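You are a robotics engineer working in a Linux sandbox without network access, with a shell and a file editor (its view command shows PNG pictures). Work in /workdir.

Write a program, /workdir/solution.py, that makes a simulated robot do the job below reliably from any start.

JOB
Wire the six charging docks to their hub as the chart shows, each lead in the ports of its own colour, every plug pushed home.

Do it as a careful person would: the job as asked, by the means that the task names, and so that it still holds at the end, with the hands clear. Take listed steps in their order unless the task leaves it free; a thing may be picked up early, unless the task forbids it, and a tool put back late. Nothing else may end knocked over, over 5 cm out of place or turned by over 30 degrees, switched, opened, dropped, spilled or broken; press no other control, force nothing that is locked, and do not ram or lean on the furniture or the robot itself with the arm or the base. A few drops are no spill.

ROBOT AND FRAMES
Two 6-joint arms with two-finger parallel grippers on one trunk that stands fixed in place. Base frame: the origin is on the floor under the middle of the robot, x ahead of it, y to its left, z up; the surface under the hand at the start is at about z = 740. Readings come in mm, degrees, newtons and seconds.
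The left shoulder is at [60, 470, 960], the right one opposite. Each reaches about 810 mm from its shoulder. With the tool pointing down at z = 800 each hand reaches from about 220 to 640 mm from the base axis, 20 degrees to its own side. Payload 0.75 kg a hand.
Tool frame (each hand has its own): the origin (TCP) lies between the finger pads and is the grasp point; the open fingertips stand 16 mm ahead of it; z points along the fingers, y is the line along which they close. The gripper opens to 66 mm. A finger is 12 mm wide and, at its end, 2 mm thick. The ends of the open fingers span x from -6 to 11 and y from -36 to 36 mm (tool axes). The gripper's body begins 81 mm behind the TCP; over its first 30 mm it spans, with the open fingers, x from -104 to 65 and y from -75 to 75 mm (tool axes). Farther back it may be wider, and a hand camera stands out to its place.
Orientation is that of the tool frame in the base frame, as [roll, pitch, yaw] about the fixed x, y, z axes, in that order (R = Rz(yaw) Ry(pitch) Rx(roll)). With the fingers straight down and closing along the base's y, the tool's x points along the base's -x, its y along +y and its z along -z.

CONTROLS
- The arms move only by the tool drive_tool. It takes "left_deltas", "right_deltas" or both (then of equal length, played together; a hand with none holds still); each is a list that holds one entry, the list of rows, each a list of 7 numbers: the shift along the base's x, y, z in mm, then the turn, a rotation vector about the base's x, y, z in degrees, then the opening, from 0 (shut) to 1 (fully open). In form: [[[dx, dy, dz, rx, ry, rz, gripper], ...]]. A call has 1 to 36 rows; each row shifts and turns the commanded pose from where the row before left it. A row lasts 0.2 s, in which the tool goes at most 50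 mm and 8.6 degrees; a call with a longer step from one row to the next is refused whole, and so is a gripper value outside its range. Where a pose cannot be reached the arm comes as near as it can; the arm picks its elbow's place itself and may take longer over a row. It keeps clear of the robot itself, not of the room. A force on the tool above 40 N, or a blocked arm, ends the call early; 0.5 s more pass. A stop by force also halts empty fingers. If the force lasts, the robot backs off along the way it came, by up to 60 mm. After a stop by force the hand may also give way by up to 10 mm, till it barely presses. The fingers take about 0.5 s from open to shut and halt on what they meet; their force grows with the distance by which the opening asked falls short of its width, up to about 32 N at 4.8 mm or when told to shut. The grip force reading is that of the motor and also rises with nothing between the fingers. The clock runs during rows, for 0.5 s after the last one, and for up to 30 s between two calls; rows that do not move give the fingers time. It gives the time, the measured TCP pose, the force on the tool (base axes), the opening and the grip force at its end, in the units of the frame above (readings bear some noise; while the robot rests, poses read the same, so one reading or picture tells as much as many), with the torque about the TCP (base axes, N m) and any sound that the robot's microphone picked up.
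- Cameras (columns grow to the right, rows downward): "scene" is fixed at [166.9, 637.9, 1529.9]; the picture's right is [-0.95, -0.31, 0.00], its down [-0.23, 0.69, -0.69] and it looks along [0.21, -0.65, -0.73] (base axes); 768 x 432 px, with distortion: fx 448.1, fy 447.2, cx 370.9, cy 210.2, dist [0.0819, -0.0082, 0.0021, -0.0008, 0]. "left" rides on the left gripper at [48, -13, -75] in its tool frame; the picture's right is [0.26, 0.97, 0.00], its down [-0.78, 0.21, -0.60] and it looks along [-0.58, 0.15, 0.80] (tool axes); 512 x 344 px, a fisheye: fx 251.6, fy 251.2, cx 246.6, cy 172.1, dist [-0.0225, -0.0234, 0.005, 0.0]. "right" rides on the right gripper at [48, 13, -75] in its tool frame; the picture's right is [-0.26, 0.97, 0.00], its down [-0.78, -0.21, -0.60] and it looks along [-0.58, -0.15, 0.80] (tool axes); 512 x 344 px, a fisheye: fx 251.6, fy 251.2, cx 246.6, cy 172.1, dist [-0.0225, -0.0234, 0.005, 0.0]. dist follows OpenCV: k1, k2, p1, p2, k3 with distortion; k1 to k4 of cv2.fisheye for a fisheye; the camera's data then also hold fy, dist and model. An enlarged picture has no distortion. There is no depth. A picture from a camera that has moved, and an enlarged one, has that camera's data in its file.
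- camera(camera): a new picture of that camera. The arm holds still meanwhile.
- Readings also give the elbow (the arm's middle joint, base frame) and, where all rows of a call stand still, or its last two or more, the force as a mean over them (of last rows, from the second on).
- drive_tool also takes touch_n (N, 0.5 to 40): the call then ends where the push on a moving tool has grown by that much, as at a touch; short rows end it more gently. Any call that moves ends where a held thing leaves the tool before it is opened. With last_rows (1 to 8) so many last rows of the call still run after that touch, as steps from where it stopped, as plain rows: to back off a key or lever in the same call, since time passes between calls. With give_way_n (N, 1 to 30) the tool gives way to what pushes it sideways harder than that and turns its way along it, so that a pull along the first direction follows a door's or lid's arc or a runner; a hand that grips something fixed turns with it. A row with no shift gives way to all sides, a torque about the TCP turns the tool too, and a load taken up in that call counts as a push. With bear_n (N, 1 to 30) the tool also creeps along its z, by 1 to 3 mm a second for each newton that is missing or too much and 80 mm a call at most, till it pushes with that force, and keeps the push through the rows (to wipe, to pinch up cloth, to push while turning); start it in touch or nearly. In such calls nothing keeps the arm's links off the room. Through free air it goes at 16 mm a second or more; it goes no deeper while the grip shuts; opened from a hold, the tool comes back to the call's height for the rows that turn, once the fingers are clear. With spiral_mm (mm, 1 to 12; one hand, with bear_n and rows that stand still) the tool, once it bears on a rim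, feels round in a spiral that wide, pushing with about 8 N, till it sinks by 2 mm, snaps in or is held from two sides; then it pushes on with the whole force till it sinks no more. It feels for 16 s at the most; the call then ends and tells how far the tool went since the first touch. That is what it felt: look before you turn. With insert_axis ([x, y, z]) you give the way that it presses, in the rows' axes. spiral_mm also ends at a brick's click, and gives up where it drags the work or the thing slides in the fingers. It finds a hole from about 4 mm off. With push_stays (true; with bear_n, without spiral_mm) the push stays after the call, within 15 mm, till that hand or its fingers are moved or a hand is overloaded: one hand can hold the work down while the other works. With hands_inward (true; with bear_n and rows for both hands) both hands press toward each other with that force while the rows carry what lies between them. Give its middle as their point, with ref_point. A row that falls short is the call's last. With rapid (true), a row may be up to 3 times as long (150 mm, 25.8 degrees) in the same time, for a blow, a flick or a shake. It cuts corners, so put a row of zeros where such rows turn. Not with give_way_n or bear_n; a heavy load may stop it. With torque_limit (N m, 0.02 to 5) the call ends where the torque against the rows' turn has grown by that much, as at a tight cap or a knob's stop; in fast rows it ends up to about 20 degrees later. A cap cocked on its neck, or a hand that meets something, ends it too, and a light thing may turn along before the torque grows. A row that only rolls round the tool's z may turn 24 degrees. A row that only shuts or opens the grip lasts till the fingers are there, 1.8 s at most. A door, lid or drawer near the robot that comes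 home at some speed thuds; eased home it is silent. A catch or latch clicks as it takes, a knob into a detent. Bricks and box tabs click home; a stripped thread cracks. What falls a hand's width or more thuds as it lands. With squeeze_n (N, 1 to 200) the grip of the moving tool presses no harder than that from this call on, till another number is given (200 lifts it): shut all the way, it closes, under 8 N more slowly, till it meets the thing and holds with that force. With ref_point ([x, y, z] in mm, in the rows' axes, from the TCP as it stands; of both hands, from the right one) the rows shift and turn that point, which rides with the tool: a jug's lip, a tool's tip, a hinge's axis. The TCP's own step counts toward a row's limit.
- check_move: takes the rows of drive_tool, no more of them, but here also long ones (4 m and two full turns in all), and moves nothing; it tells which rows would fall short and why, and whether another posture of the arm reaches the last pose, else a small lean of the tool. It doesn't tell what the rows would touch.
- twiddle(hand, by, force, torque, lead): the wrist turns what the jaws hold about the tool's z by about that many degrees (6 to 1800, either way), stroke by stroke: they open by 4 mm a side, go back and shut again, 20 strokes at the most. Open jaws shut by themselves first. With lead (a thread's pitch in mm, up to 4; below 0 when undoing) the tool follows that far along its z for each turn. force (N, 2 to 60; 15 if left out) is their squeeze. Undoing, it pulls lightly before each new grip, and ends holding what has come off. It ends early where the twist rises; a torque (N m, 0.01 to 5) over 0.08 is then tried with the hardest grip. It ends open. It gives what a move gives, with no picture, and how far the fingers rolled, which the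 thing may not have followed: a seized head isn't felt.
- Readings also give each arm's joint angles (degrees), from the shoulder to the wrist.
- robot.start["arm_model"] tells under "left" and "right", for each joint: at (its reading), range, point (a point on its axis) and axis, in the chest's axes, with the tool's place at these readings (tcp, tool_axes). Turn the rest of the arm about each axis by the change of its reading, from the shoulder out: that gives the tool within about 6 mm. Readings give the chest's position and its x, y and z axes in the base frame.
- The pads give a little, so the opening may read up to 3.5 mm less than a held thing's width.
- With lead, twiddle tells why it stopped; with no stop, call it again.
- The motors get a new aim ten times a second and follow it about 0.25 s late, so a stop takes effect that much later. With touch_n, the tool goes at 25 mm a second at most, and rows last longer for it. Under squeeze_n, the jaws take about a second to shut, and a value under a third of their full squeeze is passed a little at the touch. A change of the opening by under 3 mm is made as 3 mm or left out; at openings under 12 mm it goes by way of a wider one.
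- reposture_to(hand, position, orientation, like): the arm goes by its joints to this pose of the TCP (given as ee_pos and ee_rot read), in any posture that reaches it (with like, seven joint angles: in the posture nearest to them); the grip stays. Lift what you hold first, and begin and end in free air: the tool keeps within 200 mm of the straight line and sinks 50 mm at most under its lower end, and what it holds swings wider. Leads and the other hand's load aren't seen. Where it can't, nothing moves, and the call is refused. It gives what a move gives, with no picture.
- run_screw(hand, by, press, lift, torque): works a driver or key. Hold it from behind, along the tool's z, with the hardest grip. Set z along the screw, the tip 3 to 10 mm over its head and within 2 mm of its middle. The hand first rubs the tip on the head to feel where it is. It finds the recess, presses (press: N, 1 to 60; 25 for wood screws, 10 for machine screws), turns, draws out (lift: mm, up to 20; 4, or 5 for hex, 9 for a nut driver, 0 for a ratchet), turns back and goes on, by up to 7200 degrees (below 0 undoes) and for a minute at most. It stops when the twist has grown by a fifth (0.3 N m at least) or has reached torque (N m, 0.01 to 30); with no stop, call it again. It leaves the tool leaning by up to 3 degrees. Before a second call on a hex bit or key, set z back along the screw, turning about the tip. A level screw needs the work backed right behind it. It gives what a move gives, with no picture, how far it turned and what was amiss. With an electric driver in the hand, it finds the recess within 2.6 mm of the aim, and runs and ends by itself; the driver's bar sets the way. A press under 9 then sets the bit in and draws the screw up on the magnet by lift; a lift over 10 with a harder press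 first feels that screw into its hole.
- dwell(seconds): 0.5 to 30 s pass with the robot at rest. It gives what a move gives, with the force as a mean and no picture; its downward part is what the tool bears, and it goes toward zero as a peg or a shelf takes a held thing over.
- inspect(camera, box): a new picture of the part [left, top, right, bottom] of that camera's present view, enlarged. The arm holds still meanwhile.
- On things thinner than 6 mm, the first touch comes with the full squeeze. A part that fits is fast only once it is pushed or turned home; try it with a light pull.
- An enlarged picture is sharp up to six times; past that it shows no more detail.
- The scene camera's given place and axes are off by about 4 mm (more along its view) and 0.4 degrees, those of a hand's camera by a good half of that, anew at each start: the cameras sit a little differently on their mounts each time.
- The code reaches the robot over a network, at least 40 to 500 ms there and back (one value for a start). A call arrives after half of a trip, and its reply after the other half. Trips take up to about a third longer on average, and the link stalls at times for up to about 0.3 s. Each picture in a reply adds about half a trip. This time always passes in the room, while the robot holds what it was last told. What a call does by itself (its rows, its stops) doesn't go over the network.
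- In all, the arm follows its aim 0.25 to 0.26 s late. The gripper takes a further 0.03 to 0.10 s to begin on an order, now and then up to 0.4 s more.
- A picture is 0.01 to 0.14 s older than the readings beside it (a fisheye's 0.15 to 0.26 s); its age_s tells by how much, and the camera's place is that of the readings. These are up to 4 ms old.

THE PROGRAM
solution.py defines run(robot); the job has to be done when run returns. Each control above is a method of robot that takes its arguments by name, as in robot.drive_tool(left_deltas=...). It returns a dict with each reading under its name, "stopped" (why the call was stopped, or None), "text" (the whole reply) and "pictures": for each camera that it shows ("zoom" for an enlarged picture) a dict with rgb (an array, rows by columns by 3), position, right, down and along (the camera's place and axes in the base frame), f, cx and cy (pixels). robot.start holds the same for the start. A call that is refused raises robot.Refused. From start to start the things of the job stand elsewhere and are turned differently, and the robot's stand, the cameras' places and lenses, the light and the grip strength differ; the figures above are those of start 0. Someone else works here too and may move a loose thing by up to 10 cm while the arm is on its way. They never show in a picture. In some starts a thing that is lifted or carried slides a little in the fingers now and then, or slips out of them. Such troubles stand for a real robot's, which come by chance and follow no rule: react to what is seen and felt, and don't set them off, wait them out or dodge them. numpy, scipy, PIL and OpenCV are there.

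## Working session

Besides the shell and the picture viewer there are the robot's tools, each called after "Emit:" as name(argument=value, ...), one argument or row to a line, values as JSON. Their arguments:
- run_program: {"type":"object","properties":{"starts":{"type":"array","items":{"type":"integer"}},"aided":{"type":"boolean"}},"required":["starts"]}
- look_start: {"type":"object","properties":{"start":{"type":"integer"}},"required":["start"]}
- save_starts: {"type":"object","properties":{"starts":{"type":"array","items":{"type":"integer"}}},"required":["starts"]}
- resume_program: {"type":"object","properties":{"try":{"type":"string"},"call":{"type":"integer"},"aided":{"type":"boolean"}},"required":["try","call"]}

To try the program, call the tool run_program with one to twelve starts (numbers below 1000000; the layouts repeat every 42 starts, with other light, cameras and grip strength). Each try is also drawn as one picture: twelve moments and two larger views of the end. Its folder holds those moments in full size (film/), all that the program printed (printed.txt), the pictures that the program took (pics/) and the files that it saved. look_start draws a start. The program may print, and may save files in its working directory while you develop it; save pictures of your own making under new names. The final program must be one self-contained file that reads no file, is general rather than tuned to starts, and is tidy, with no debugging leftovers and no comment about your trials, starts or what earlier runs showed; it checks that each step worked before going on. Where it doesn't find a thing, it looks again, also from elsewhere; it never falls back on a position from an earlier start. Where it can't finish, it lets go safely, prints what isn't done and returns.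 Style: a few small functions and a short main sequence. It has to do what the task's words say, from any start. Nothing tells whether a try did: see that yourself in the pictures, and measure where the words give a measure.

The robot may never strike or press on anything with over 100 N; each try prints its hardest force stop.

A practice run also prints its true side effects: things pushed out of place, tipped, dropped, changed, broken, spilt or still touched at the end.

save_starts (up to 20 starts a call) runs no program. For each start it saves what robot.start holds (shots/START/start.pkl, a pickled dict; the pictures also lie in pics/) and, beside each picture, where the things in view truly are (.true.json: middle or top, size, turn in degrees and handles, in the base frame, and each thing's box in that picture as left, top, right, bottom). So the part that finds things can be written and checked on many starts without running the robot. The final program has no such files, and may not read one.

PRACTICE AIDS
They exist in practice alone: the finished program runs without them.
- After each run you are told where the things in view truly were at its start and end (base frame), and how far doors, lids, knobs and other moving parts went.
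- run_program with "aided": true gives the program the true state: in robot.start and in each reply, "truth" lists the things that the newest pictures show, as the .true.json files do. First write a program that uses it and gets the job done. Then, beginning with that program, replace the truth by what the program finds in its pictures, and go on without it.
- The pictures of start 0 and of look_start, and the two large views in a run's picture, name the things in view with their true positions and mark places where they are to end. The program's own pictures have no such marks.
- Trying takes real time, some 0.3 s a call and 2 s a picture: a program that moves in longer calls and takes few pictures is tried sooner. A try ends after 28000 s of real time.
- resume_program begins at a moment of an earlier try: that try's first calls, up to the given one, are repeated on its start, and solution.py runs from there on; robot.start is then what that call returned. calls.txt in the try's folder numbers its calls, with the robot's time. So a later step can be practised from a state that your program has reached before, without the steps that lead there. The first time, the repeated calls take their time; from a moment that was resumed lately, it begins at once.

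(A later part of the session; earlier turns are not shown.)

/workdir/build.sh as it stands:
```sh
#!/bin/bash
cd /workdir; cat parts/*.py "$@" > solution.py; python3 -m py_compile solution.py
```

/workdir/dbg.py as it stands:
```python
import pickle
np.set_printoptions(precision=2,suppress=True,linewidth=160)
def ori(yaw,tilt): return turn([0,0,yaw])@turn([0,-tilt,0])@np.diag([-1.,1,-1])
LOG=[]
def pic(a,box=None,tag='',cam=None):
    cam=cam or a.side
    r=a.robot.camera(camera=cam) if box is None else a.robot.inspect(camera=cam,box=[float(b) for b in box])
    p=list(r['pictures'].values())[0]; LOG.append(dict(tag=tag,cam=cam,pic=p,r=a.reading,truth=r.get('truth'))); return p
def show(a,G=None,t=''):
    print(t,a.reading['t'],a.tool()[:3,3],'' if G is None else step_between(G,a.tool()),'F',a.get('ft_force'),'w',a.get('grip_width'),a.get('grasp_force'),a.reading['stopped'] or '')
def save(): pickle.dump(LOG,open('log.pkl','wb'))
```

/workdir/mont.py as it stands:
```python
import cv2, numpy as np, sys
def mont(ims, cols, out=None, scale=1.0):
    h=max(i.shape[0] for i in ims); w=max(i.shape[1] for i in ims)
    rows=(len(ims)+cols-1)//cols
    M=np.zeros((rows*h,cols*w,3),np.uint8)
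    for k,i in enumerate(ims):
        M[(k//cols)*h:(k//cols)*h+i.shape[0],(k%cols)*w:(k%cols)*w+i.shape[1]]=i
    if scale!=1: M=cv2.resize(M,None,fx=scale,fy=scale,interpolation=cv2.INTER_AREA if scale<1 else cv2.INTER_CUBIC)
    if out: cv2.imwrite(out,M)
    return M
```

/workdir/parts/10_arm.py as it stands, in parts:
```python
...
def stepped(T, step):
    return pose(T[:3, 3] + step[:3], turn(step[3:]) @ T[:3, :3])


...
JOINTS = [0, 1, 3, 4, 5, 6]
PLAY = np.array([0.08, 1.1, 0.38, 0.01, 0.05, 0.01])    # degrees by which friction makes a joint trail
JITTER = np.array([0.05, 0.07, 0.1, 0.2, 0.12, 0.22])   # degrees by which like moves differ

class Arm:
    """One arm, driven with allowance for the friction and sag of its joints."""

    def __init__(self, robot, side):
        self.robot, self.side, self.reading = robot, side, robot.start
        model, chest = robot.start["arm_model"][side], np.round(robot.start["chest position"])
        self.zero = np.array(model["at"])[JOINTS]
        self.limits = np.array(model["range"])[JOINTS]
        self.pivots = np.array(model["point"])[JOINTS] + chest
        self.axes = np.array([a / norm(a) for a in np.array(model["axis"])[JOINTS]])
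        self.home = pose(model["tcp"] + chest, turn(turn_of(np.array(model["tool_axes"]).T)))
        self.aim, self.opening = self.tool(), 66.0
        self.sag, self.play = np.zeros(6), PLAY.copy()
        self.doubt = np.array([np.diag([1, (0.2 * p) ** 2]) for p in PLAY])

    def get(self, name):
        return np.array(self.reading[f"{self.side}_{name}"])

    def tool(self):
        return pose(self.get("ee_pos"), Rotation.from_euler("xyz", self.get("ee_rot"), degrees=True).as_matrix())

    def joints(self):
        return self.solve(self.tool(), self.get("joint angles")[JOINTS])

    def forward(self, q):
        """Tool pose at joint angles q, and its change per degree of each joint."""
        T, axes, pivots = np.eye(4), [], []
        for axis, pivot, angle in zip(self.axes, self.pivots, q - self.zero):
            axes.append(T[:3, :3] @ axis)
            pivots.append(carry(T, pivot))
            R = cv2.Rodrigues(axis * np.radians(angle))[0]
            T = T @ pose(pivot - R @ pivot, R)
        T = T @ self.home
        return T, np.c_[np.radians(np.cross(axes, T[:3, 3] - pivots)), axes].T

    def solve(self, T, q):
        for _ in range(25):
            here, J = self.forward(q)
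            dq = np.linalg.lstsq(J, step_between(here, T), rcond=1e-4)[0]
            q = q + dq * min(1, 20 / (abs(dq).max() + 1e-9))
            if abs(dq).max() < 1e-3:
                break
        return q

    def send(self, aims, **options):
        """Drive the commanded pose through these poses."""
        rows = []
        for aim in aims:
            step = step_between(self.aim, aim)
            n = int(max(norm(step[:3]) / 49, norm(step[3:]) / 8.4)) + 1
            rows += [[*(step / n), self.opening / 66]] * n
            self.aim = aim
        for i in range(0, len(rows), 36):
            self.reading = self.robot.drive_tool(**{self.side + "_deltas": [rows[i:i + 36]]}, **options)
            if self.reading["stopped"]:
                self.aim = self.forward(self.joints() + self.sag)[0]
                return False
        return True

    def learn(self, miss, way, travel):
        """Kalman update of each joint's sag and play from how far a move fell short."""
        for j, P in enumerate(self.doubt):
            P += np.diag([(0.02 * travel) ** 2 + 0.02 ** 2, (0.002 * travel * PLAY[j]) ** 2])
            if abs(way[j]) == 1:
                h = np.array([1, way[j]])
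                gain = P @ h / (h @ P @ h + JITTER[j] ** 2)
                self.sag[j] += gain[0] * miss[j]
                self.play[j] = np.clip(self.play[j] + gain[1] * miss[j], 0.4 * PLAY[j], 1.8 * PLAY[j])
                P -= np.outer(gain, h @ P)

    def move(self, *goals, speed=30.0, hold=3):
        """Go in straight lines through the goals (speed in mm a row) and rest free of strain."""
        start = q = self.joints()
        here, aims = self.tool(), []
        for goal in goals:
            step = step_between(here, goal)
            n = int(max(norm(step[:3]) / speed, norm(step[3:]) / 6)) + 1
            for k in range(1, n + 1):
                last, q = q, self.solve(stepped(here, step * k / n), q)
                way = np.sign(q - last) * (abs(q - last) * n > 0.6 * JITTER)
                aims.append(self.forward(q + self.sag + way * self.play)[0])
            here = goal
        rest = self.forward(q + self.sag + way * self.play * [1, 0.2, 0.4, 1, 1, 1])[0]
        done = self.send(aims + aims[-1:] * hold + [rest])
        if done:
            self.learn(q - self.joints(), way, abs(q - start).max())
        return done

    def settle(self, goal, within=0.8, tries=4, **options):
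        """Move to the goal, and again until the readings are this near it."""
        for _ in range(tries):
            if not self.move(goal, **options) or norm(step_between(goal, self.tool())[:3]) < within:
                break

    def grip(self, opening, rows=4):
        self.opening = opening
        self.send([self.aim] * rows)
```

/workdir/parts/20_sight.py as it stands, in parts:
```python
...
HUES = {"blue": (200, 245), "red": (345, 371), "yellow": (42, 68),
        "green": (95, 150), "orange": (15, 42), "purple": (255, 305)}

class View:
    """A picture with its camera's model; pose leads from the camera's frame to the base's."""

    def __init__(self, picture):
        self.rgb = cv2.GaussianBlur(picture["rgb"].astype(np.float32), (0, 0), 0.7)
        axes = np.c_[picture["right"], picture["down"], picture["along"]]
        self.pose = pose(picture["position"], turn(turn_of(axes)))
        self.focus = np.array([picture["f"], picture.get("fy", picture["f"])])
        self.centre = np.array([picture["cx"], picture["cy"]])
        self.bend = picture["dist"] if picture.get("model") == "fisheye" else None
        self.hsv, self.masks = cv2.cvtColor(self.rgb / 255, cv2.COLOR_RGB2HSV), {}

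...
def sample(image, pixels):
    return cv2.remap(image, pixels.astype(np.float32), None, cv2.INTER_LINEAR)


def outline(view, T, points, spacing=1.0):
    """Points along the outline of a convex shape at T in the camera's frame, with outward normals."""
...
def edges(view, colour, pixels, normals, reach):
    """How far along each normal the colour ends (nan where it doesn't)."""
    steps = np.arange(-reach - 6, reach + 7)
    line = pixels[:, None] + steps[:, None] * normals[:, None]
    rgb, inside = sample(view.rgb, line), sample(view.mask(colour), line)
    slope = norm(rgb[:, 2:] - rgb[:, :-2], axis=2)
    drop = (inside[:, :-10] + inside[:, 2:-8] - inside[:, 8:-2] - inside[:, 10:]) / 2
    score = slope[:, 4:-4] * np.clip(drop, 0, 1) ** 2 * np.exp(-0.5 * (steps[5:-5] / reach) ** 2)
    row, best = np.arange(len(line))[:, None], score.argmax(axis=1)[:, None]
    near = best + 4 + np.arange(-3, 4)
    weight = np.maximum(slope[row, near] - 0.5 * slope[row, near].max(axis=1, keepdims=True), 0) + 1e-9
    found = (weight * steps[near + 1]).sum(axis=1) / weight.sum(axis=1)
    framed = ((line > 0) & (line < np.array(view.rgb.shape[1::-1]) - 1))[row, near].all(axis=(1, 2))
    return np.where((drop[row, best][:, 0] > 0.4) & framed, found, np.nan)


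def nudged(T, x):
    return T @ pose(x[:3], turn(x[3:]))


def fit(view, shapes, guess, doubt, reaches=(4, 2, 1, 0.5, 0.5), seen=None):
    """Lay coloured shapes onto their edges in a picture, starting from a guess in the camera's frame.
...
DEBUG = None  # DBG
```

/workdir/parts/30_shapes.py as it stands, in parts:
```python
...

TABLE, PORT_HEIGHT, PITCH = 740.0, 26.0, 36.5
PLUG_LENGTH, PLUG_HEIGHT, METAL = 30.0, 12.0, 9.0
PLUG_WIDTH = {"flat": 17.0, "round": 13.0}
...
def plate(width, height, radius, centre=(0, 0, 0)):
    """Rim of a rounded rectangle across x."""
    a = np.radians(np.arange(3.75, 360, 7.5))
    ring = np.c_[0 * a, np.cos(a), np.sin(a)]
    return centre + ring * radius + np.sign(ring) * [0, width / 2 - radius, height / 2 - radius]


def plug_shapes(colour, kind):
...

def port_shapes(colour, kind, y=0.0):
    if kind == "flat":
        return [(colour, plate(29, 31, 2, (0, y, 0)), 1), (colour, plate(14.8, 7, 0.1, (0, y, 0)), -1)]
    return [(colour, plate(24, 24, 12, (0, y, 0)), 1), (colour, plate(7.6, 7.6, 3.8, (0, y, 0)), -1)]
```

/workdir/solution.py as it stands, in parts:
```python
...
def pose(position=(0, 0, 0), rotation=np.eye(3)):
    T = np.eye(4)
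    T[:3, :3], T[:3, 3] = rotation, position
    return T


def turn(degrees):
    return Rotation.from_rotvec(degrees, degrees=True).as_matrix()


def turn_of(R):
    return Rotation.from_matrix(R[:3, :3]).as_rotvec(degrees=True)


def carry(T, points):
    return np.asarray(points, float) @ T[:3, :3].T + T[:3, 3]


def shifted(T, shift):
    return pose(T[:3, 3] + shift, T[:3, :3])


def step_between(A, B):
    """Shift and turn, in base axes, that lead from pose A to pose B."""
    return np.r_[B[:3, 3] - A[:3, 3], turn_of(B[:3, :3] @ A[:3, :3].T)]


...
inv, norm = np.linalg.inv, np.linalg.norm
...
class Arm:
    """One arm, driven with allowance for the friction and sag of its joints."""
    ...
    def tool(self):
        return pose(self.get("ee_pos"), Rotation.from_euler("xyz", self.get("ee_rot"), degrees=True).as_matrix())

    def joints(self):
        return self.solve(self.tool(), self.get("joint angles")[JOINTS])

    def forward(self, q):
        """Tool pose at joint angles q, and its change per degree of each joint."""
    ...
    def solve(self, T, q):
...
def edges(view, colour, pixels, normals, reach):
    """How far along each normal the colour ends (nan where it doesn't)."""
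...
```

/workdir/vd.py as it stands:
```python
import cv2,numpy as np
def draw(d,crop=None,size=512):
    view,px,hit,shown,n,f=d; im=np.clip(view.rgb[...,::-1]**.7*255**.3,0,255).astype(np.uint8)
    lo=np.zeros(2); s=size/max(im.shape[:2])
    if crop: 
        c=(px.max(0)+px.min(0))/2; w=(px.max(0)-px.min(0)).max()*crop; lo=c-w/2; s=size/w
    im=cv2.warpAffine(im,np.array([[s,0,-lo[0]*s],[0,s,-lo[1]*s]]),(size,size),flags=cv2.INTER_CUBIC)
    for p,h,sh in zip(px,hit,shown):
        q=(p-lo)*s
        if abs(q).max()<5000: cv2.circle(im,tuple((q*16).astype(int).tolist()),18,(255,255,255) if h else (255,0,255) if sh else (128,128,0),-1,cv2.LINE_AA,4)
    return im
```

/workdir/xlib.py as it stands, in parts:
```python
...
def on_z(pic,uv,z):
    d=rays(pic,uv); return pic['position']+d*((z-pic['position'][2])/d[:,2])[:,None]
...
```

View /workdir/v/a.png

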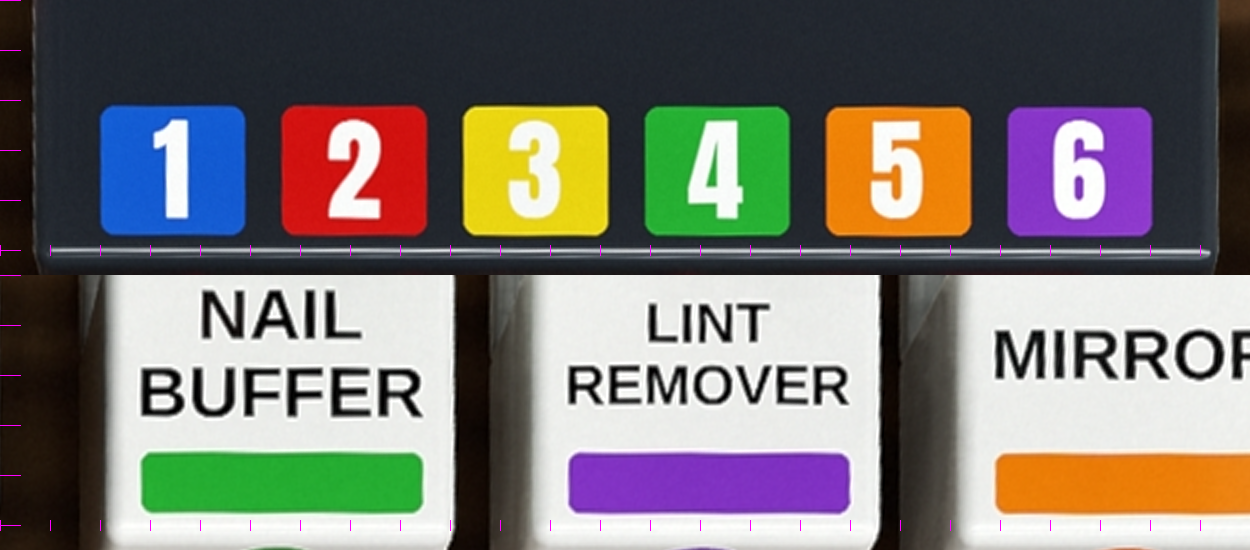

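```bash
cd /workdir; python3 - <<'E'
s=open('parts/20_sight.py').read()
s=s.replace('''def nudged(T, x):''','''def grid(step, *spans):
    """All shifts within plus and minus the spans along x, y and z."""
    return np.stack(np.meshgrid(*[np.arange(-(s // step), s // step + 1) * step for s in spans]), -1).reshape(-1, 3)


def search(view, shapes, T, shifts, margin):
    """Shift shapes from T (camera's frame) to where their colours lie most inside and least outside them."""
    scores, shifts = 0, shifts @ T[:3, :3].T
    for colour, points, sign in shapes:
        rim, normals = outline(view, T, points, 2.5 * margin)
        pixels = view.pixels(carry(T, rim) + shifts[:, None])
        out = sign * normals * margin * view.focus[0] / norm(T[:3, 3] + shifts, axis=1)[:, None, None]
        mask = view.mask(colour)
        scores = scores + (sample(mask, pixels - out) - sample(mask, pixels + out)).mean(axis=1) / len(shapes)
    return scores.max(), shifted(T, shifts[scores.argmax()])


def nudged(T, x):''')
open('parts/20_sight.py','w').write(s)
s=open('parts/30_shapes.py').read()
i=s.index('def port_shapes')
s=s[:i]+'''def port_shapes(colour, kind, y=0.0):
    """The patch round a port, the mark on top of its housing, and the port's own rim."""
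    if kind == "flat":
        patch, mark, hole = plate(29, 31, 2), plate(29, 26, 2)[:, ::-1] + [16, 0, 30], plate(14.8, 7, 0.1)
    else:
        patch, mark, hole = plate(24, 24, 12), plate(56, 12, 2)[:, ::-1] + [8.5, 0, 20], plate(7.6, 7.6, 3.8)
    return [(colour, patch + [0, y, 0], 1), (colour, mark + [0, y, 0], 1), (colour, hole + [0, y, 0], -1)]


HUB_Y = {colour: (2.5 - i) * PITCH for i, colour in enumerate(HUES)}
HUB = [shape for colour, y in HUB_Y.items() for shape in port_shapes(colour, "flat", y)[:2]]
'''
open('parts/30_shapes.py','w').write(s)
E
./build.sh dbg.py; cat > m7.py <<'E'
import solution as S, time
from solution import *
from vd import *
from mont import *
S.DEBUG=[]; out={}
for st in (1,18,19):
    L=pickle.load(open(f'runs/009_start{st}/log.pkl','rb')); H=None
    for k in [4,20]+list(range(5,17))+list(range(21,33)):
        v=View(L[k]['pic']); t=time.time()
        if k in (4,20):
            sc,T=max((search(v,HUB,inv(v.pose)@pose([520,-50,766+z],turn([0,0,yaw])),grid(7,140,250,0),4) for yaw in (-8,-4,0,4,8) for z in (-15,15)),key=lambda r:r[0])
        else:
            sc,T=max((search(v,HUB,inv(v.pose)@H@pose(rotation=turn([r,0,yaw])),grid(4,28,28,16),3) for yaw in (-3,3) for r in (-3,0,3)),key=lambda r:r[0])
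        T,q=fit(v,HUB,T,[20,20,20,5,5,5],(6,4,3,2,1,.5,.5)); W=v.pose@T
        if k==4: H=pose(W[:3,3]); H[2,3]=766
        out[st,k]=(T,q)
        if k in (4,20) or k%2==0: print(st,k,L[k]['tag'],round(sc,2),W[:3,3],turn_of(W),q.mean().round(2),round(time.time()-t,1))
pickle.dump(out,open('hubfits.pkl','wb'))
mont([draw(S.DEBUG[i],1.1,500) for i in (0,1,3,5,15,17)],3,'v/a.png')
E
python3 m7.py
```

```text
1 4 survey 150 35 0.64 [ 442.62 -125.12  768.76] [-0.43 -0.71 -7.15] 0.67 0.5
1 20 survey 150 35 0.76 [ 467.06 -122.5   754.95] [-2.31  1.97 -0.33] 0.82 0.5
1 6 hubz 0 40 0.8 [ 448.44 -120.74  775.71] [ 1.48  2.85 -5.65] 0.61 0.2
1 8 hubz 0 25 0.48 [ 448.6  -121.09  776.15] [ 0.42  2.94 -5.98] 0.37 0.2
1 10 hubz 0 45 0.5 [ 445.07 -122.14  776.06] [ 1.58  4.01 -5.61] 0.41 0.2
1 12 hubz -30 25 0.29 [ 437.57 -131.56  775.44] [-1.09  1.9  -8.93] 0.26 0.2
1 14 hubz 20 25 0.34 [ 450.65 -120.79  776.15] [-0.31  3.03 -5.31] 0.23 0.2
1 16 hubz 0 25 0.0 [ 413.17 -152.41  751.45] [-3. -0. -3.] 0.0 0.1
1 22 hubz 0 40 0.79 [ 467.36 -118.    770.44] [-2.55  4.68 -0.95] 0.65 0.2
1 24 hubz 0 25 0.6 [ 468.14 -113.56  766.16] [-2.89  4.55 -0.14] 0.53 0.2
1 26 hubz 0 45 0.48 [ 471.07 -112.58  774.13] [-2.58  4.19 -1.76] 0.45 0.2
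1 28 hubz 30 25 0.7 [ 467.07 -109.29  756.46] [-2.55  5.26  1.49] 0.57 0.2
1 30 hubz -20 25 0.63 [ 467.26 -116.77  767.86] [-3.81  5.   -2.27] 0.62 0.2
1 32 hubz 0 25 0.01 [ 421.39 -150.87  748.9 ] [ 2.82  0.06 -2.67] 0.0 0.2
18 4 survey 150 35 0.59 [ 457.78 -155.63  752.45] [-3.39  4.05  0.46] 0.69 0.5
18 20 survey 150 35 0.67 [ 448.45 -146.25  756.44] [-0.7   3.    1.86] 0.84 0.5
18 6 hubz 0 40 0.7 [ 454.42 -145.06  753.28] [-1.74  2.37  1.41] 0.57 0.2
18 8 hubz 0 25 0.39 [ 460.21 -145.19  756.53] [-2.28  6.14  0.68] 0.33 0.2
18 10 hubz 0 45 0.45 [ 459.   -140.83  756.47] [-1.46  2.74  1.88] 0.42 0.2
18 12 hubz -30 25 0.31 [ 475.07 -153.93  760.72] [-4.57  2.52 -1.12] 0.29 0.2
18 14 hubz 20 25 0.33 [ 456.72 -147.56  755.11] [-2.12  3.92  0.42] 0.19 0.2
18 16 hubz 0 25 0.0 [ 428.33 -182.92  751.45] [-3. -0. -3.] 0.0 0.2
18 22 hubz 0 40 0.76 [ 455.81 -150.46  758.59] [-2.04 -1.48  0.53] 0.61 0.2
18 24 hubz 0 25 0.51 [ 457.51 -147.27  761.56] [-0.54  5.19  1.36] 0.41 0.2
18 26 hubz 0 45 0.43 [ 453.41 -150.99  762.95] [-1.27  2.55  1.49] 0.44 0.2
18 28 hubz 30 25 0.55 [ 455.69 -144.65  764.57] [0.36 4.35 2.67] 0.46 0.2
18 30 hubz -20 25 0.59 [ 458.97 -148.5   759.46] [-0.82  5.55  0.74] 0.5 0.2
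18 32 hubz 0 25 0.1 [ 480.79 -139.52  749.07] [ 0.5  -2.68  0.57] 0.09 0.2
19 4 survey 150 35 0.6 [562.15 -96.66 752.04] [-1.9   6.26 -1.03] 0.56 0.5
19 20 survey 150 35 0.66 [ 557.94 -110.05  754.53] [-4.6   3.7   5.59] 0.59 0.6
19 6 hubz 0 40 0.62 [559.17 -90.68 755.  ] [-0.69  4.47  0.09] 0.66 0.2
19 8 hubz 0 25 0.5 [559.29 -91.7  756.63] [-0.24  6.74  1.11] 0.54 0.2
19 10 hubz 0 45 0.35 [559.62 -88.98 757.45] [-0.13  3.4   1.41] 0.37 0.2
19 12 hubz -30 25 0.5 [567.83 -94.08 760.21] [-0.87  5.91  0.48] 0.55 0.2
19 14 hubz 20 25 0.32 [558.99 -92.01 753.59] [-0.14  6.39  0.53] 0.32 0.2
19 16 hubz 0 25 0.03 [577.09 -78.22 750.82] [ 3.13 -1.22 -2.8 ] 0.02 0.1
19 22 hubz 0 40 0.46 [ 570.04 -101.3   775.64] [-6.19  3.63  3.08] 0.7 0.2
19 24 hubz 0 25 0.38 [565.51 -90.35 770.81] [-5.31  4.9   4.37] 0.63 0.2
19 26 hubz 0 45 0.35 [567.18 -93.91 779.24] [-5.81  2.18  3.96] 0.48 0.2
19 28 hubz 30 25 0.35 [553.23 -87.34 760.7 ] [-4.93  4.52  5.83] 0.58 0.2
19 30 hubz -20 25 0.33 [567.83 -89.88 771.79] [-5.03  5.41  4.33] 0.47 0.2
19 32 hubz 0 25 0.0 [538.81 -83.42 750.  ] [ 0.  0. -3.] 0.0 0.2
```

View /workdir/v/a.png

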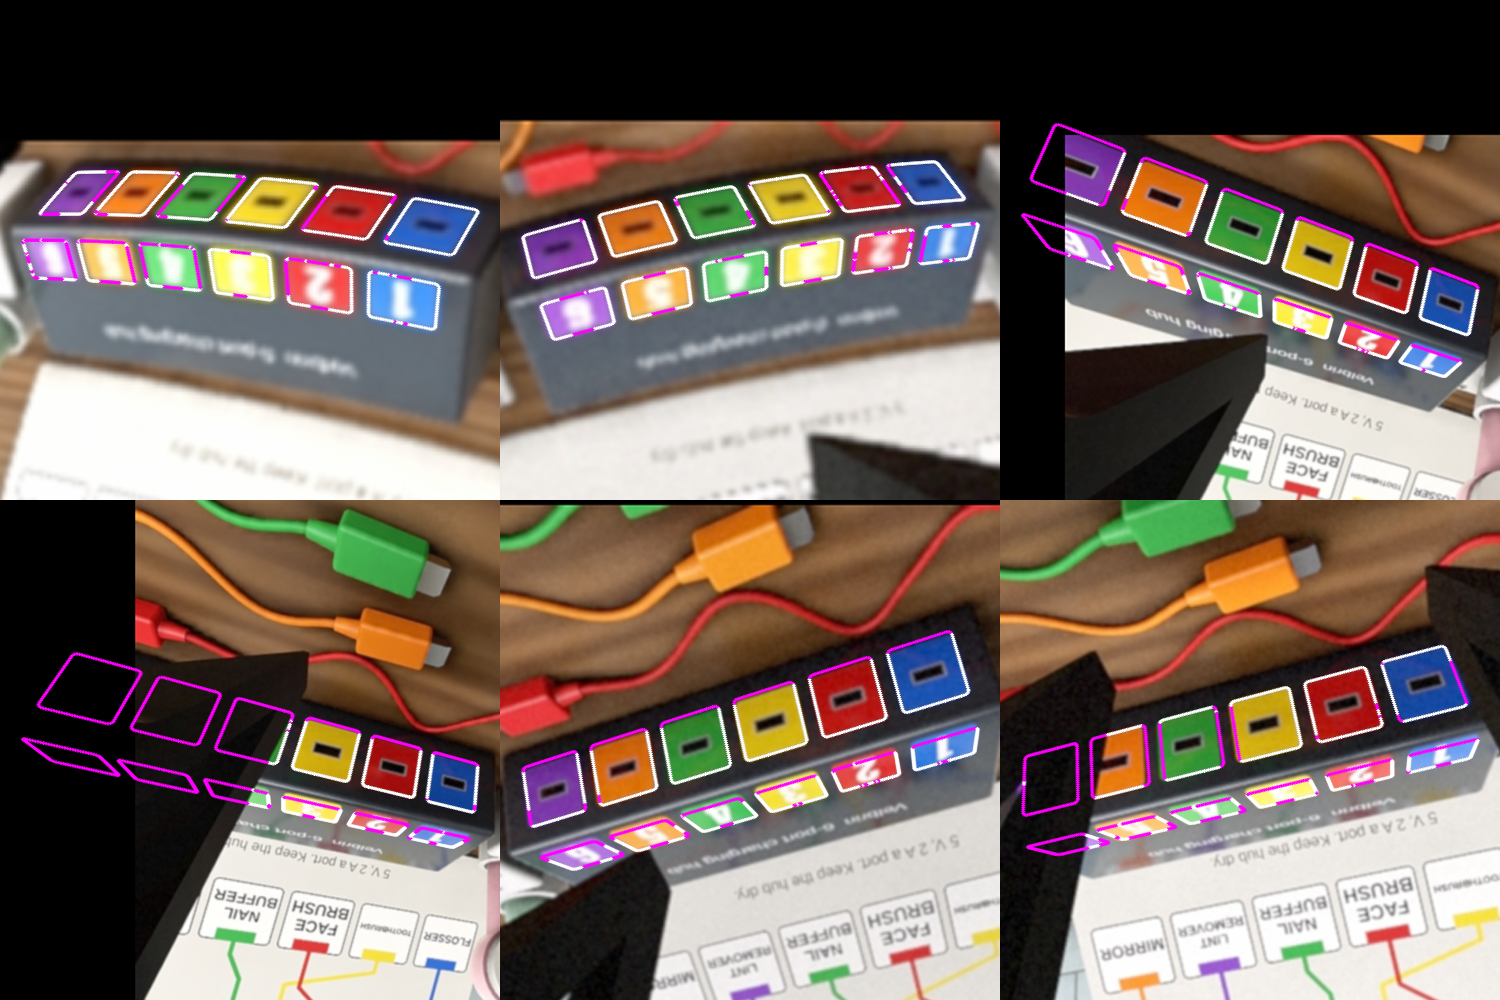

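```bash
cd /workdir
cat > ba.py <<'E'
import solution as S
from solution import *
from scipy.sparse import lil_matrix
def sdist(view,T,points,px):
    P=view.pixels(carry(T,points)); h=P[cv2.convexHull(P.astype(np.float32),returnPoints=False)[:,0]]
    e=np.roll(h,-1,0)-h; l=norm(e,axis=1); k=l>1e-3; n=e[k,::-1]*[1,-1]/l[k,None]
    return ((px[:,None]-h[k])*n).sum(2).max(1)
def bundle(items,model,p0,rounds=3,bias=True,seen=None,sig=None):
    """items: [view,T,key]; model(p,key)->shapes"""
    p=np.array(p0,float)
    for it in range(rounds):
        obs=[]
        for I in items:
            v,T,key=I; sh=model(p,key); T,q=fit(v,sh,T,[3,3,3,3,3,3],(1.5,1,.5)); I[1]=T; sc=v.focus[0]/norm(T[:3,3]); o=[]
            for c,pts,sg in sh:
                X,n=outline(v,T,pts,1.5); px=v.pixels(carry(T,X)); f=edges(v,c,px,n*sg,int((1.2 if it<1 else .6)*sc)+2); ok=np.isfinite(f)
                if seen: ok&=seen(X,T,key)
                o.append((px+n*sg*f[:,None])[ok])
            obs.append(o)
        def one(p,i,x):
            v,T,key=items[i]; T=nudged(T,x[:6])
            return np.r_[np.concatenate([sdist(v,T,s[1],o)*s[2]-x[6] for s,o in zip(model(p,key),obs[i])]),x[6]*(1 if bias else 100)]
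        X=np.zeros((len(items),7))
        for g in range(4):
            Hs=np.diag(1/np.array(sig if sig is not None else [5]*len(p))**2.); b=Hs@(p-p0); back=[]; rs=[]
            for i in range(len(items)):
                r=one(p,i,X[i]); w=1/(1+(r/(1.5 if it<1 else .6))**2)**2; w[-1]=1; rs.append(r)
                A=np.transpose([(one(p+d,i,X[i])-r)/.01 for d in np.eye(len(p))*.01]); B=np.transpose([(one(p,i,X[i]+d)-r)/.01 for d in np.eye(7)*.01])
                BB=inv(B.T*w@B+np.eye(7)*1e-3); AB=A.T*w@B
                Hs+=A.T*w@A-AB@BB@AB.T; b+=A.T*w@r-AB@BB@(B.T*w@r); back.append((BB,AB,B.T*w@r))
            dp=-np.linalg.solve(Hs,b); p+=dp
            for i,(BB,AB,br) in enumerate(back): X[i]-=BB@(br+AB.T@dp)
        for I,x in zip(items,X): I[1]=nudged(I[1],x[:6])
        print(p,'mad',np.median(abs(np.concatenate(rs))).round(2),'bias',X[:,6].mean().round(2),X[:,6].std().round(2))
    print('sd',np.sqrt(np.diag(inv(Hs)))); return p
E
cat > m8.py <<'E'
from ba import *
F=pickle.load(open('hubfits.pkl','rb')); items=[]
for st in (1,18,19):
    L=pickle.load(open(f'runs/009_start{st}/log.pkl','rb'))
    for k in (6,8,22,24,28,30): items.append([View(L[k]['pic']),F[st,k][0],None])
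def model(p,key):
    out=[]
    for i,c in enumerate(HUES):
        y=(2.5-i)*36.
        out+=[(c,plate(p[0],p[1],2,(0,y,0)),1),(c,plate(p[2],p[3],2)[:,::-1]+[p[4],y,p[5]],1),(c,plate(p[6],p[7],.1,(p[9],y,p[8])),-1)]
    return out
bundle(items,model,[29,31,29,26,16,30,14.6,7,0,0])
for I in items: W=I[0].pose@I[1]; print(W[:3,3],turn_of(W))
# scale from the scene camera
L=pickle.load(open('runs/005_start1/log.pkl','rb'))
import xlib
for k,uv,z in ((1,[603,394],746),(2,[244,366],746),(3,[596,410],746),(3,[96,374],746)): print(xlib.on_z(L[k]['pic'],[uv],z))
E
time python3 m8.py
```

```text
[27.79 29.65 27.84 24.56 17.3  26.59 14.09  6.2   0.29 -0.26] mad 0.1 bias 0.66 0.08
[27.85 29.75 27.86 24.24 17.55 26.49 13.92  6.08  0.38 -0.41] mad 0.09 bias 0.62 0.08
[27.86 29.76 27.88 24.29 17.55 26.49 13.91  6.08  0.43 -0.47] mad 0.09 bias 0.61 0.08
sd [0.1  0.13 0.11 0.26 0.12 0.06 0.13 0.12 0.07 0.1 ]
[ 445.23 -120.05  778.81] [ 1.21 -1.85 -5.76]
[ 445.4  -120.48  778.4 ] [ 0.12 -1.97 -6.08]
[ 463.8  -116.98  773.55] [-2.55 -0.18 -0.82]
[ 461.2  -112.57  770.02] [-2.92  0.77 -0.14]
[ 460.6  -111.79  760.28] [-3.15  0.93  0.14]
[ 459.25 -112.89  772.61] [-2.71  0.93 -0.06]
[ 451.45 -143.99  758.05] [-1.58  2.87  1.52]
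[ 454.03 -144.42  760.59] [-1.9   2.89  1.51]
[ 450.45 -148.29  764.13] [-0.91  1.27  1.77]
[ 451.71 -145.94  764.9 ] [-0.23  1.32  1.73]
[ 449.41 -146.64  768.09] [-0.19  0.17  1.41]
[ 453.05 -144.5   763.26] [-0.03  1.7   2.02]
[553.14 -90.49 758.41] [-0.15  1.67  1.  ]
[552.64 -91.53 759.35] [-0.3   1.85  0.83]
[ 564.14 -100.6   778.39] [-5.58 -0.38  4.26]
[560.08 -90.   772.79] [-4.78  0.28  5.5 ]
[548.58 -89.25 762.49] [-4.71 -0.39  5.85]
[561.55 -88.17 774.08] [-4.43  0.78  5.56]
[[ 434.33 -172.77  746.  ]]
[[439.62 174.68 746.  ]]
[[ 419.9  -398.13  746.  ]]
[[ 434.5  -168.19  746.  ]]
real	0m12.605s
user	0m12.112s
sys	0m0.348s
```

```bash
cd /workdir; python3 - <<'E'
s=open('parts/20_sight.py').read()
s=s.replace('''        self.rgb = cv2.GaussianBlur(picture["rgb"].astype(np.float32), (0, 0), 0.7)
''','''        self.light = cv2.GaussianBlur((picture["rgb"] / np.float32(255)) ** GAMMA, (0, 0), 0.7)
        self.rgb = cv2.GaussianBlur(picture["rgb"].astype(np.float32), (0, 0), 0.7)
''').replace("sample(view.rgb, line)","sample(view.light, line)").replace("\n\nclass View","GAMMA = 2.2\n\n\nclass View")
open('parts/20_sight.py','w').write(s)
E
./build.sh dbg.py; cat > m9.py <<'E'
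from ba import *
import sys
F=pickle.load(open('hubfits.pkl','rb')); items=[]; meta=[]
for st in (1,18,19):
    L=pickle.load(open(f'runs/009_start{st}/log.pkl','rb'))
    for k in (4,6,8,10,12,14,20,22,24,26,28,30): items.append([View(L[k]['pic']),F[st,k][0],None]); meta.append((st,L[k]['cam'],L[k]['r']))
def model(p,key):
    out=[]
    for i,c in enumerate(HUES):
        y=(2.5-i)*36.
        out+=[(c,plate(p[0],p[1],2,(0,y,0)),1),(c,plate(p[2],p[3],2)[:,::-1]+[p[4],y,p[5]],1),(c,plate(p[6],p[7],.1,(p[9],y,p[8])),-1)]
    return out
bundle(items,model,[28,30,28,24.5,17.5,26.5,14,6,0,0],2)
pickle.dump([(m,I[0].pose,I[1]) for m,I in zip(meta,items)],open('hubposes.pkl','wb'))
E
python3 m9.py; cat > m10.py <<'E'
from solution import *
D=pickle.load(open('hubposes.pkl','rb'))
class Rb: pass
for st in (1,18,19):
    rb=Rb(); rb.start=pickle.load(open(f'shots/{st}/start.pkl','rb'))
    for h in ('left','right'):
        a=Arm(rb,h); O=[]
        for (s,c,r),cam,T in D:
            if s==st and c==h: a.reading=r; O.append((a.joints(),inv(a.tool())@cam,T))
        for mode in ('joints','tool'):
            def res(x):
                H=pose([x[12],x[13],766],turn([0,0,x[14]])); out=[]
                for q,M,T in O:
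                    W=(a.forward(q+x[:6])[0] if mode=='joints' else a.forward(q+x[:6]*[1,1,1,0,0,0])[0]@pose(rotation=turn(x[3:6])))@nudged(M,x[6:12])@T
                    out.append(step_between(H,W)/[2,2,2,.4,.4,.4])
                return np.r_[np.concatenate(out),x[:6]/[1,1,1,4,4,4],x[6:12]/[1.5,1.5,1.5,.3,.3,.3]]
            f=least_squares(res,np.r_[np.zeros(12),480,-100,0]); r=f.fun[:36].reshape(6,6)*[2,2,2,.4,.4,.4]
            print(st,h,mode,f.x[:6],f.x[12:],'rms',np.sqrt((r**2).mean(0)))
E
python3 m10.py
```

```text
[27.46 29.44 27.79 23.65 17.7  26.42 14.12  6.57  0.32 -0.34] mad 0.13 bias 0.35 0.17
[27.62 29.61 27.96 24.01 17.82 26.41 13.99  6.41  0.43 -0.44] mad 0.12 bias 0.25 0.16
sd [0.08 0.1  0.09 0.21 0.09 0.05 0.1  0.09 0.05 0.08]
1 left joints [0.   0.22 0.58 1.89 1.64 4.29] [ 439.22 -104.62   -0.91] rms [0.27 0.65 0.26 0.19 0.23 0.22]
1 left tool [ 0.    0.49  0.55 -0.99  1.58 -4.67] [ 443.42 -108.82   -1.4 ] rms [1.84 1.64 1.16 0.4  0.41 0.43]
1 right joints [-0.    0.37 -0.23  0.22 -2.69  0.79] [462.71 -98.3    0.2 ] rms [0.56 0.34 0.41 0.14 0.31 0.14]
1 right tool [-0.    1.53 -2.3  -2.2  -0.04  0.39] [465.92 -97.97   0.41] rms [1.88 1.01 3.13 0.34 0.67 0.26]
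18 left joints [ 0.    0.15  0.18 -3.15  0.47 -0.16] [ 464.45 -138.55    0.96] rms [0.32 0.23 0.49 0.13 0.23 0.28]
18 left tool [ 0.   -1.1   2.04 -0.78 -2.7   0.24] [ 458.74 -135.2     1.85] rms [1.95 2.08 3.86 0.84 0.4  0.73]
18 right joints [ 0.    0.26 -0.35 -0.85  0.87  2.73] [ 452.61 -151.94   -0.58] rms [0.26 0.28 0.32 0.12 0.12 0.14]
18 right tool [-0.   -0.33  0.68  0.4  -0.95  2.46] [ 449.19 -153.52   -0.64] rms [0.38 1.03 1.76 0.25 0.34 0.2 ]
19 left joints [-0.   -0.26  0.56 -1.55 -0.43 -0.  ] [558.61 -93.16   0.11] rms [0.87 0.53 0.58 0.12 0.13 0.29]
19 left tool [-0.   -0.66  1.09  0.45 -1.17  0.39] [555.22 -90.85   0.23] rms [1.54 1.37 1.71 0.41 0.1  0.46]
19 right joints [ 0.    0.36 -0.42  1.09 -2.11  5.36] [557.43 -93.05   0.95] rms [0.49 0.67 0.6  0.14 0.25 0.11]
19 right tool [-0.    1.8  -2.97 -1.56  1.15  5.06] [562.98 -87.21   1.56] rms [1.33 1.59 3.59 0.56 0.61 0.24]
```

```bash
cd /workdir
python3 - <<'E'
s=open('parts/10_arm.py').read()
i=s.index('class Arm')
s=s[:i]+'''class Arm:
    """One arm, driven with allowance for the friction, sag and reading errors of its joints."""

    def __init__(self, robot, side):
        self.robot, self.side, self.reading = robot, side, robot.start
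        self.sign = 1 if side == "left" else -1
        model, chest = robot.start["arm_model"][side], np.round(robot.start["chest position"])
        self.zero = np.array(model["at"])[JOINTS]
        self.limits = np.array(model["range"])[JOINTS]
        self.pivots = np.array(model["point"])[JOINTS] + chest
        self.axes = np.array([a / norm(a) for a in np.array(model["axis"])[JOINTS]])
        self.home = pose(model["tcp"] + chest, turn(turn_of(np.array(model["tool_axes"]).T)))
        self.aim, self.opening = self.read_tool(), 66.0
        self.sag, self.play = np.zeros(6), PLAY.copy()
        self.doubt = np.array([np.diag([1, (0.2 * p) ** 2]) for p in PLAY])
        self.lens = View(robot.start["pictures"][side])
        self.read_mount = inv(self.home) @ self.lens.pose
        self.error, self.mount = np.zeros(6), self.read_mount

    def get(self, name):
        return np.array(self.reading[f"{self.side}_{name}"])

    def read_tool(self):
        return pose(self.get("ee_pos"), Rotation.from_euler("xyz", self.get("ee_rot"), degrees=True).as_matrix())

    def joints(self):
        return self.solve(self.read_tool(), self.get("joint angles")[JOINTS]) + self.error

    def tool(self):
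        return self.forward(self.joints())[0]

    def forward(self, q):
        """Tool pose at joint angles q, and its change per degree of each joint."""
        T, axes, pivots = np.eye(4), [], []
        for axis, pivot, angle in zip(self.axes, self.pivots, q - self.zero):
            axes.append(T[:3, :3] @ axis)
            pivots.append(carry(T, pivot))
            R = cv2.Rodrigues(axis * np.radians(angle))[0]
            T = T @ pose(pivot - R @ pivot, R)
        T = T @ self.home
        return T, np.c_[np.radians(np.cross(axes, T[:3, 3] - pivots)), axes].T

    def solve(self, T, q):
        for _ in range(25):
            here, J = self.forward(q)
            dq = np.linalg.lstsq(J, step_between(here, T), rcond=1e-4)[0]
            q = q + dq * min(1, 20 / (abs(dq).max() + 1e-9))
            if abs(dq).max() < 1e-3:
                break
        return q

    def command(self, q, way=0):
        """The pose to ask for so that joints that turn this way come to rest at q."""
        return self.forward(q - self.error + self.sag + way * self.play)[0]

    def send(self, aims, **options):
        """Drive the commanded pose through these poses; False if the robot stopped short."""
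        rows = []
        for aim in aims:
            step = step_between(self.aim, aim)
            n = int(max(norm(step[:3]) / 49, norm(step[3:]) / 8.4)) + 1
            rows += [[*(step / n), self.opening / 66]] * n
            self.aim = aim
        for i in range(0, len(rows), 36):
            self.reading = self.robot.drive_tool(**{self.side + "_deltas": [rows[i:i + 36]]}, **options)
            if self.reading["stopped"]:
                log("STOPPED", self.side, self.reading["stopped"])  # DBG
                self.aim = self.command(self.joints())
                return False
        return True

    def learn(self, miss, way, travel):
        """Kalman update of each joint's sag and play from how far a move fell short."""
        for j, P in enumerate(self.doubt):
            P += np.diag([(0.02 * travel) ** 2 + 0.02 ** 2, (0.002 * travel * PLAY[j]) ** 2])
            if way[j]:
                h = np.array([1, way[j]])
                gain = P @ h / (h @ P @ h + JITTER[j] ** 2)
                self.sag[j] += gain[0] * miss[j]
                self.play[j] = np.clip(self.play[j] + gain[1] * miss[j], 0.4 * PLAY[j], 1.8 * PLAY[j])
                P -= np.outer(gain, h @ P)

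    def move(self, *goals, speed=30.0, hold=3, free=True):
        """Go in straight lines through the goals (speed in mm a row) and rest free of strain."""
        start = q = self.joints()
        here, aims = self.tool(), []
        for goal in goals:
            step = step_between(here, goal)
            n = int(max(norm(step[:3]) / speed, norm(step[3:]) / 6)) + 1
            for k in range(1, n + 1):
                last, q = q, self.solve(stepped(here, step * k / n), q)
                way = np.sign(q - last) * (abs(q - last) * n > 0.6 * JITTER)
                aims.append(self.command(q, way))
            here = goal
        done = self.send(aims + aims[-1:] * hold + [self.command(q, way * [1, 0.2, 0.4, 1, 1, 1])])
        if done and free:
            self.learn(q - self.joints(), way, abs(q - start).max())
        return done

    def settle(self, goal, within=0.8, tries=4, **options):
        """Move to the goal, and again until the readings are this near it."""
        for _ in range(tries):
            if not self.move(goal, **options) or norm(step_between(goal, self.tool())[:3]) < within:
                break

    def grip(self, opening, rows=4):
        self.opening = opening
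        self.send([self.aim] * rows)

    def look(self, point=None, span=0):
        """A picture from this hand; with a point, enlarged to about span mm round it."""
        if point is None:
            view = View(self.robot.camera(camera=self.side)["pictures"][self.side])
        else:
            point = carry(inv(self.tool() @ self.mount), point)
            size = np.array(self.lens.rgb.shape[1::-1])
            half = np.clip(span / 2 * self.lens.focus[0] / norm(point), 40, size[1] / 2)
            middle = np.clip(self.lens.pixels(point), half, size - half)
            box = [int(c) for c in (*(middle - half), *(middle + half))]
            view = View(self.robot.inspect(camera=self.side, box=box)["pictures"]["zoom"])
        view.joints = self.solve(view.pose @ inv(self.read_mount), self.joints())
        view.pose = self.forward(view.joints + self.error)[0] @ self.mount
        keep(self, view)  # DBG
        return view
'''
open('parts/10_arm.py','w').write(s)
s=open('parts/20_sight.py').read()
s=s.replace("        self.hsv, self.masks =","        self.picture = picture  # DBG\n        self.hsv, self.masks =")
open('parts/20_sight.py','w').write(s)
s=open('parts/30_shapes.py').read()
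s=s.replace("740.0, 26.0, 36.5","740.0, 26.0, 36.0").replace("plate(29, 31, 2), plate(29, 26, 2)[:, ::-1] + [16, 0, 30], plate(14.8, 7, 0.1)","plate(27.8, 29.8, 2), plate(28, 24, 2)[:, ::-1] + [17.8, 0, 26.4], plate(14, 6.3, 0.1)")
open('parts/30_shapes.py','w').write(s)
E
cat > parts/40_find.py <<'E'


# ---------------------------------------------------------------- finding things


def hand(position, yaw=0.0, tilt=0.0):
    """Tool pose with the fingers down, tilted to point ahead, and the camera behind them."""
    return pose(position, turn([0, 0, yaw]) @ turn([0, -tilt, 0]) @ np.diag([-1.0, 1, -1]))


def park(arm):
    arm.opening = 66.0
    here = arm.tool()
    arm.move(shifted(here, [0, 0, max(0, 950 - here[2, 3])]), hand([300, 480 * arm.sign, 1000]))


def find_hub(arm):
    """Rough pose of the hub, seen from high up."""
    for y, tilt in ((60, 35), (-60, 35), (200, 30), (60, 20)):
        arm.move(hand([310, y * arm.sign, 1000], 0, tilt))
        view = arm.look()
        starts = [inv(view.pose) @ pose([520, 0, TABLE + PORT_HEIGHT + z], turn([0, 0, yaw]))
                  for yaw in range(-12, 13, 4) for z in (-15, 15)]
        _, T = max((search(view, HUB, T, grid(7, 160, 300, 0), 4) for T in starts), key=lambda r: r[0])
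        T, match = fit(view, HUB, T, [20, 20, 20, 5, 5, 5], (6, 4, 3, 2, 1, 1))
        if match.mean() > 0.45:
            return view, T
    raise Unfinished("the hub was not found")


def adjust(sights, hub):
    """Find the arms' joint errors, their cameras' mounts and the hub's pose that explain all sights of the hub."""
    arms = list(sights)

    def unpack(x):
        return pose([*x[:2], TABLE + PORT_HEIGHT], turn([0, 0, x[2]])), zip(arms, x[3:].reshape(-1, 2, 6))

    def misses(x):
        (hub, parts), out = unpack(x), []
        for arm, (error, mount) in parts:
            out += [error / [1, 1, 1, 4, 4, 4], mount / [1.5, 1.5, 1.5, 0.3, 0.3, 0.3]]
            for q, T in sights[arm]:
                seen = arm.forward(q + error)[0] @ nudged(arm.read_mount, mount) @ T
                out.append(step_between(hub, seen) / [1, 1, 1, 0.4, 0.4, 0.4])
        return np.concatenate(out)

    found = least_squares(misses, np.r_[hub[:2, 3], np.zeros(1 + 12 * len(arms))], loss="soft_l1", f_scale=2, max_nfev=30)
    hub, parts = unpack(found.x)
    for arm, (error, mount) in parts:
        arm.error, arm.mount = error, nudged(arm.read_mount, mount)
    log("adjust", found.x, np.sqrt(np.mean(found.fun ** 2)))  # DBG
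    return hub


def find_docks(arm, hub):
    """The ports of the docks on this arm's side of the hub, by colour."""
    docks = {}
    for y in (250, 200, 320):
        arm.move(hub @ hand([-120, y * arm.sign, 150], 0, 35))
        wide = arm.look()
        for colour in HUES.keys() - docks.keys():
            shapes = port_shapes(colour, "round")
            score, T = search(wide, shapes[:2], inv(wide.pose) @ hub @ pose([0, 290 * arm.sign, 0]), grid(3, 30, 160, 6), 2.5)
            if score > 0.5:
                view = arm.look(carry(wide.pose, T[:3, 3]), 100)
                T, match = fit(view, shapes, inv(view.pose) @ wide.pose @ T, [5, 5, 5, 1, 1, 2])
                log("dock", colour, round(score, 2), step_between(hub, view.pose @ T), match)  # DBG
                if match[0] > 0.5:
                    docks[colour] = pose((view.pose @ T)[:3, 3], hub[:3, :3])
        if len(docks) >= len(HUES) / 2:
            break
    return docks


def survey(arms):
    """Calibrate both arms on the hub; gives the hub's pose and every port's, by colour and kind of plug."""
    sights, ports = {}, {}
    for arm in arms:
        park(arm)
    for arm in arms:
        view, T = find_hub(arm)
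        sights[arm] = [(view.joints, T)]
        hub = adjust(sights, view.pose @ T)
        for x, y, z, yaw, tilt in ((-130, 0, 130, 0, 40), (-110, 70, 70, -25, 25), (-110, -50, 70, 25, 25),
                                   (-100, 0, 65, 0, 25), (-60, 0, 150, 0, 10)):
            arm.move(hub @ hand([x, y * arm.sign, z], yaw * arm.sign, tilt))
            view = arm.look(hub[:3, 3], 230)
            _, T = search(view, HUB, inv(view.pose) @ hub, grid(3, 15, 15, 9), 3)
            T, match = fit(view, HUB, T, [10, 10, 10, 3, 3, 3])
            if match.mean() > 0.3:
                sights[arm].append((view.joints, T))
                hub = adjust(sights, hub)
        park(arm)
    for arm in arms:
        ports.update({(colour, "round"): T for colour, T in find_docks(arm, hub).items()})
        park(arm)
    ports.update({(colour, "flat"): hub @ pose([0, y, 0]) for colour, y in HUB_Y.items()})
    return hub, ports


def blots(view, colour):
    """Places on the table where this colour lies thicker than a cord."""
    y, x = np.meshgrid(np.arange(-800, 800, 1.5), np.arange(140, 760, 1.5))
    table = np.dstack([x, y, np.full_like(x, TABLE + PLUG_HEIGHT / 2)])
    mask = (sample(view.mask(colour), view.pixels(carry(inv(view.pose), table))) > 0.5).astype(np.uint8)
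    depth = cv2.distanceTransform(mask, cv2.DIST_L2, 5) * 1.5
    count, labels = cv2.connectedComponents((depth > 5).astype(np.uint8))
    return [np.average(table[labels == i], axis=0, weights=depth[labels == i] - 5)
            for i in range(1, count) if (labels == i).sum() > 8]


def fit_lying(view, colour, middle):
    """Match, kind and pose of a plug that lies on the table about here."""
    results = []
    for kind, roll in (("flat", 0), ("round", 0), ("flat", 90)):
        shapes, height = plug_shapes(colour, kind), PLUG_WIDTH[kind] if roll else PLUG_HEIGHT
        starts = [pose([*middle[:2], TABLE + height / 2], turn([0, 0, yaw]) @ turn([roll, 0, 0])) @ pose([15, 0, 0])
                  for yaw in range(0, 360, 15)]
        shifts = grid(2, 8, 8, 0) @ turn([roll, 0, 0])
        for _, T in sorted((search(view, shapes, inv(view.pose) @ T, shifts, 1.5) for T in starts), key=lambda r: -r[0])[:2]:
            T, match = fit(view, shapes, T, [3, 3, 3, 4 if kind == "flat" else 15, 4, 4], (3, 2, 1, 0.5))
            results.append((match[0] + 0.5 * match[1], kind, view.pose @ T))
    log("lying", colour, [(round(m, 2), k) for m, k, _ in results])  # DBG
    return max(results, key=lambda r: r[0])
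E
cat > dbg.py <<'E'


import pickle, time
np.set_printoptions(precision=2,suppress=True,linewidth=200,legacy='1.25')
class Unfinished(Exception): pass
LOG=[]; TAG=['']
def log(*a): print(f'[{len(LOG)-1}]',*a)
def keep(a,v): LOG.append(dict(tag=TAG[0],cam=a.side,pic=v.picture,pose=v.pose,mount=a.mount,r={k:x for k,x in a.reading.items() if k not in('pictures','arm_model')}))
def show(a,G=None,t=''):
    log(t,a.reading['t'],a.tool()[:3,3],'' if G is None else step_between(G,a.tool()),'F',a.get('ft_force'),'w',a.get('grip_width'),a.reading['stopped'] or '')
def save(): pickle.dump(LOG,open('log.pkl','wb'))
def getview(e):
    v=View(e['pic']); v.pose=e['pose']; return v
E
cat > e.py <<'E'
def run(robot):
    arms=[Arm(robot,h) for h in ('left','right')]
    try:
        hub,ports=survey(arms); LOG[0]['hub']=hub; LOG[0]['ports']=ports
        for a in arms:
            for y in (150,420):
                a.move(hand([330,a.sign*y-60,1000],0,5)); TAG[0]='wide'; w=a.look(); TAG[0]='plug'
                for c in list(HUES)[:3] if a.sign>0 else list(HUES)[3:]:
                    for m in blots(w,c):
                        s=carry(inv(hub),m)
                        if s[0]>-5 and abs(s[1])<400: continue
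                        t=time.time(); v=a.look(m,70); q,kind,T=fit_lying(v,c,m); LOG[-1]['plug']=(c,kind,T,q)
                        log(c,kind,round(q,2),carry(T,[-15.5,0,0]),Rotation.from_matrix(T[:3,:3]).as_euler('xyz',degrees=True),round(time.time()-t,1))
            TAG[0]='dock'
            for y in (175,260,345):
                a.move(hub@hand([-70,y*a.sign,45],0,25)); a.look(carry(hub,[0,y*a.sign,10]),90)
            park(a)
    finally: save()
E
./build.sh dbg.py e.py
```

```text
(no output)
```

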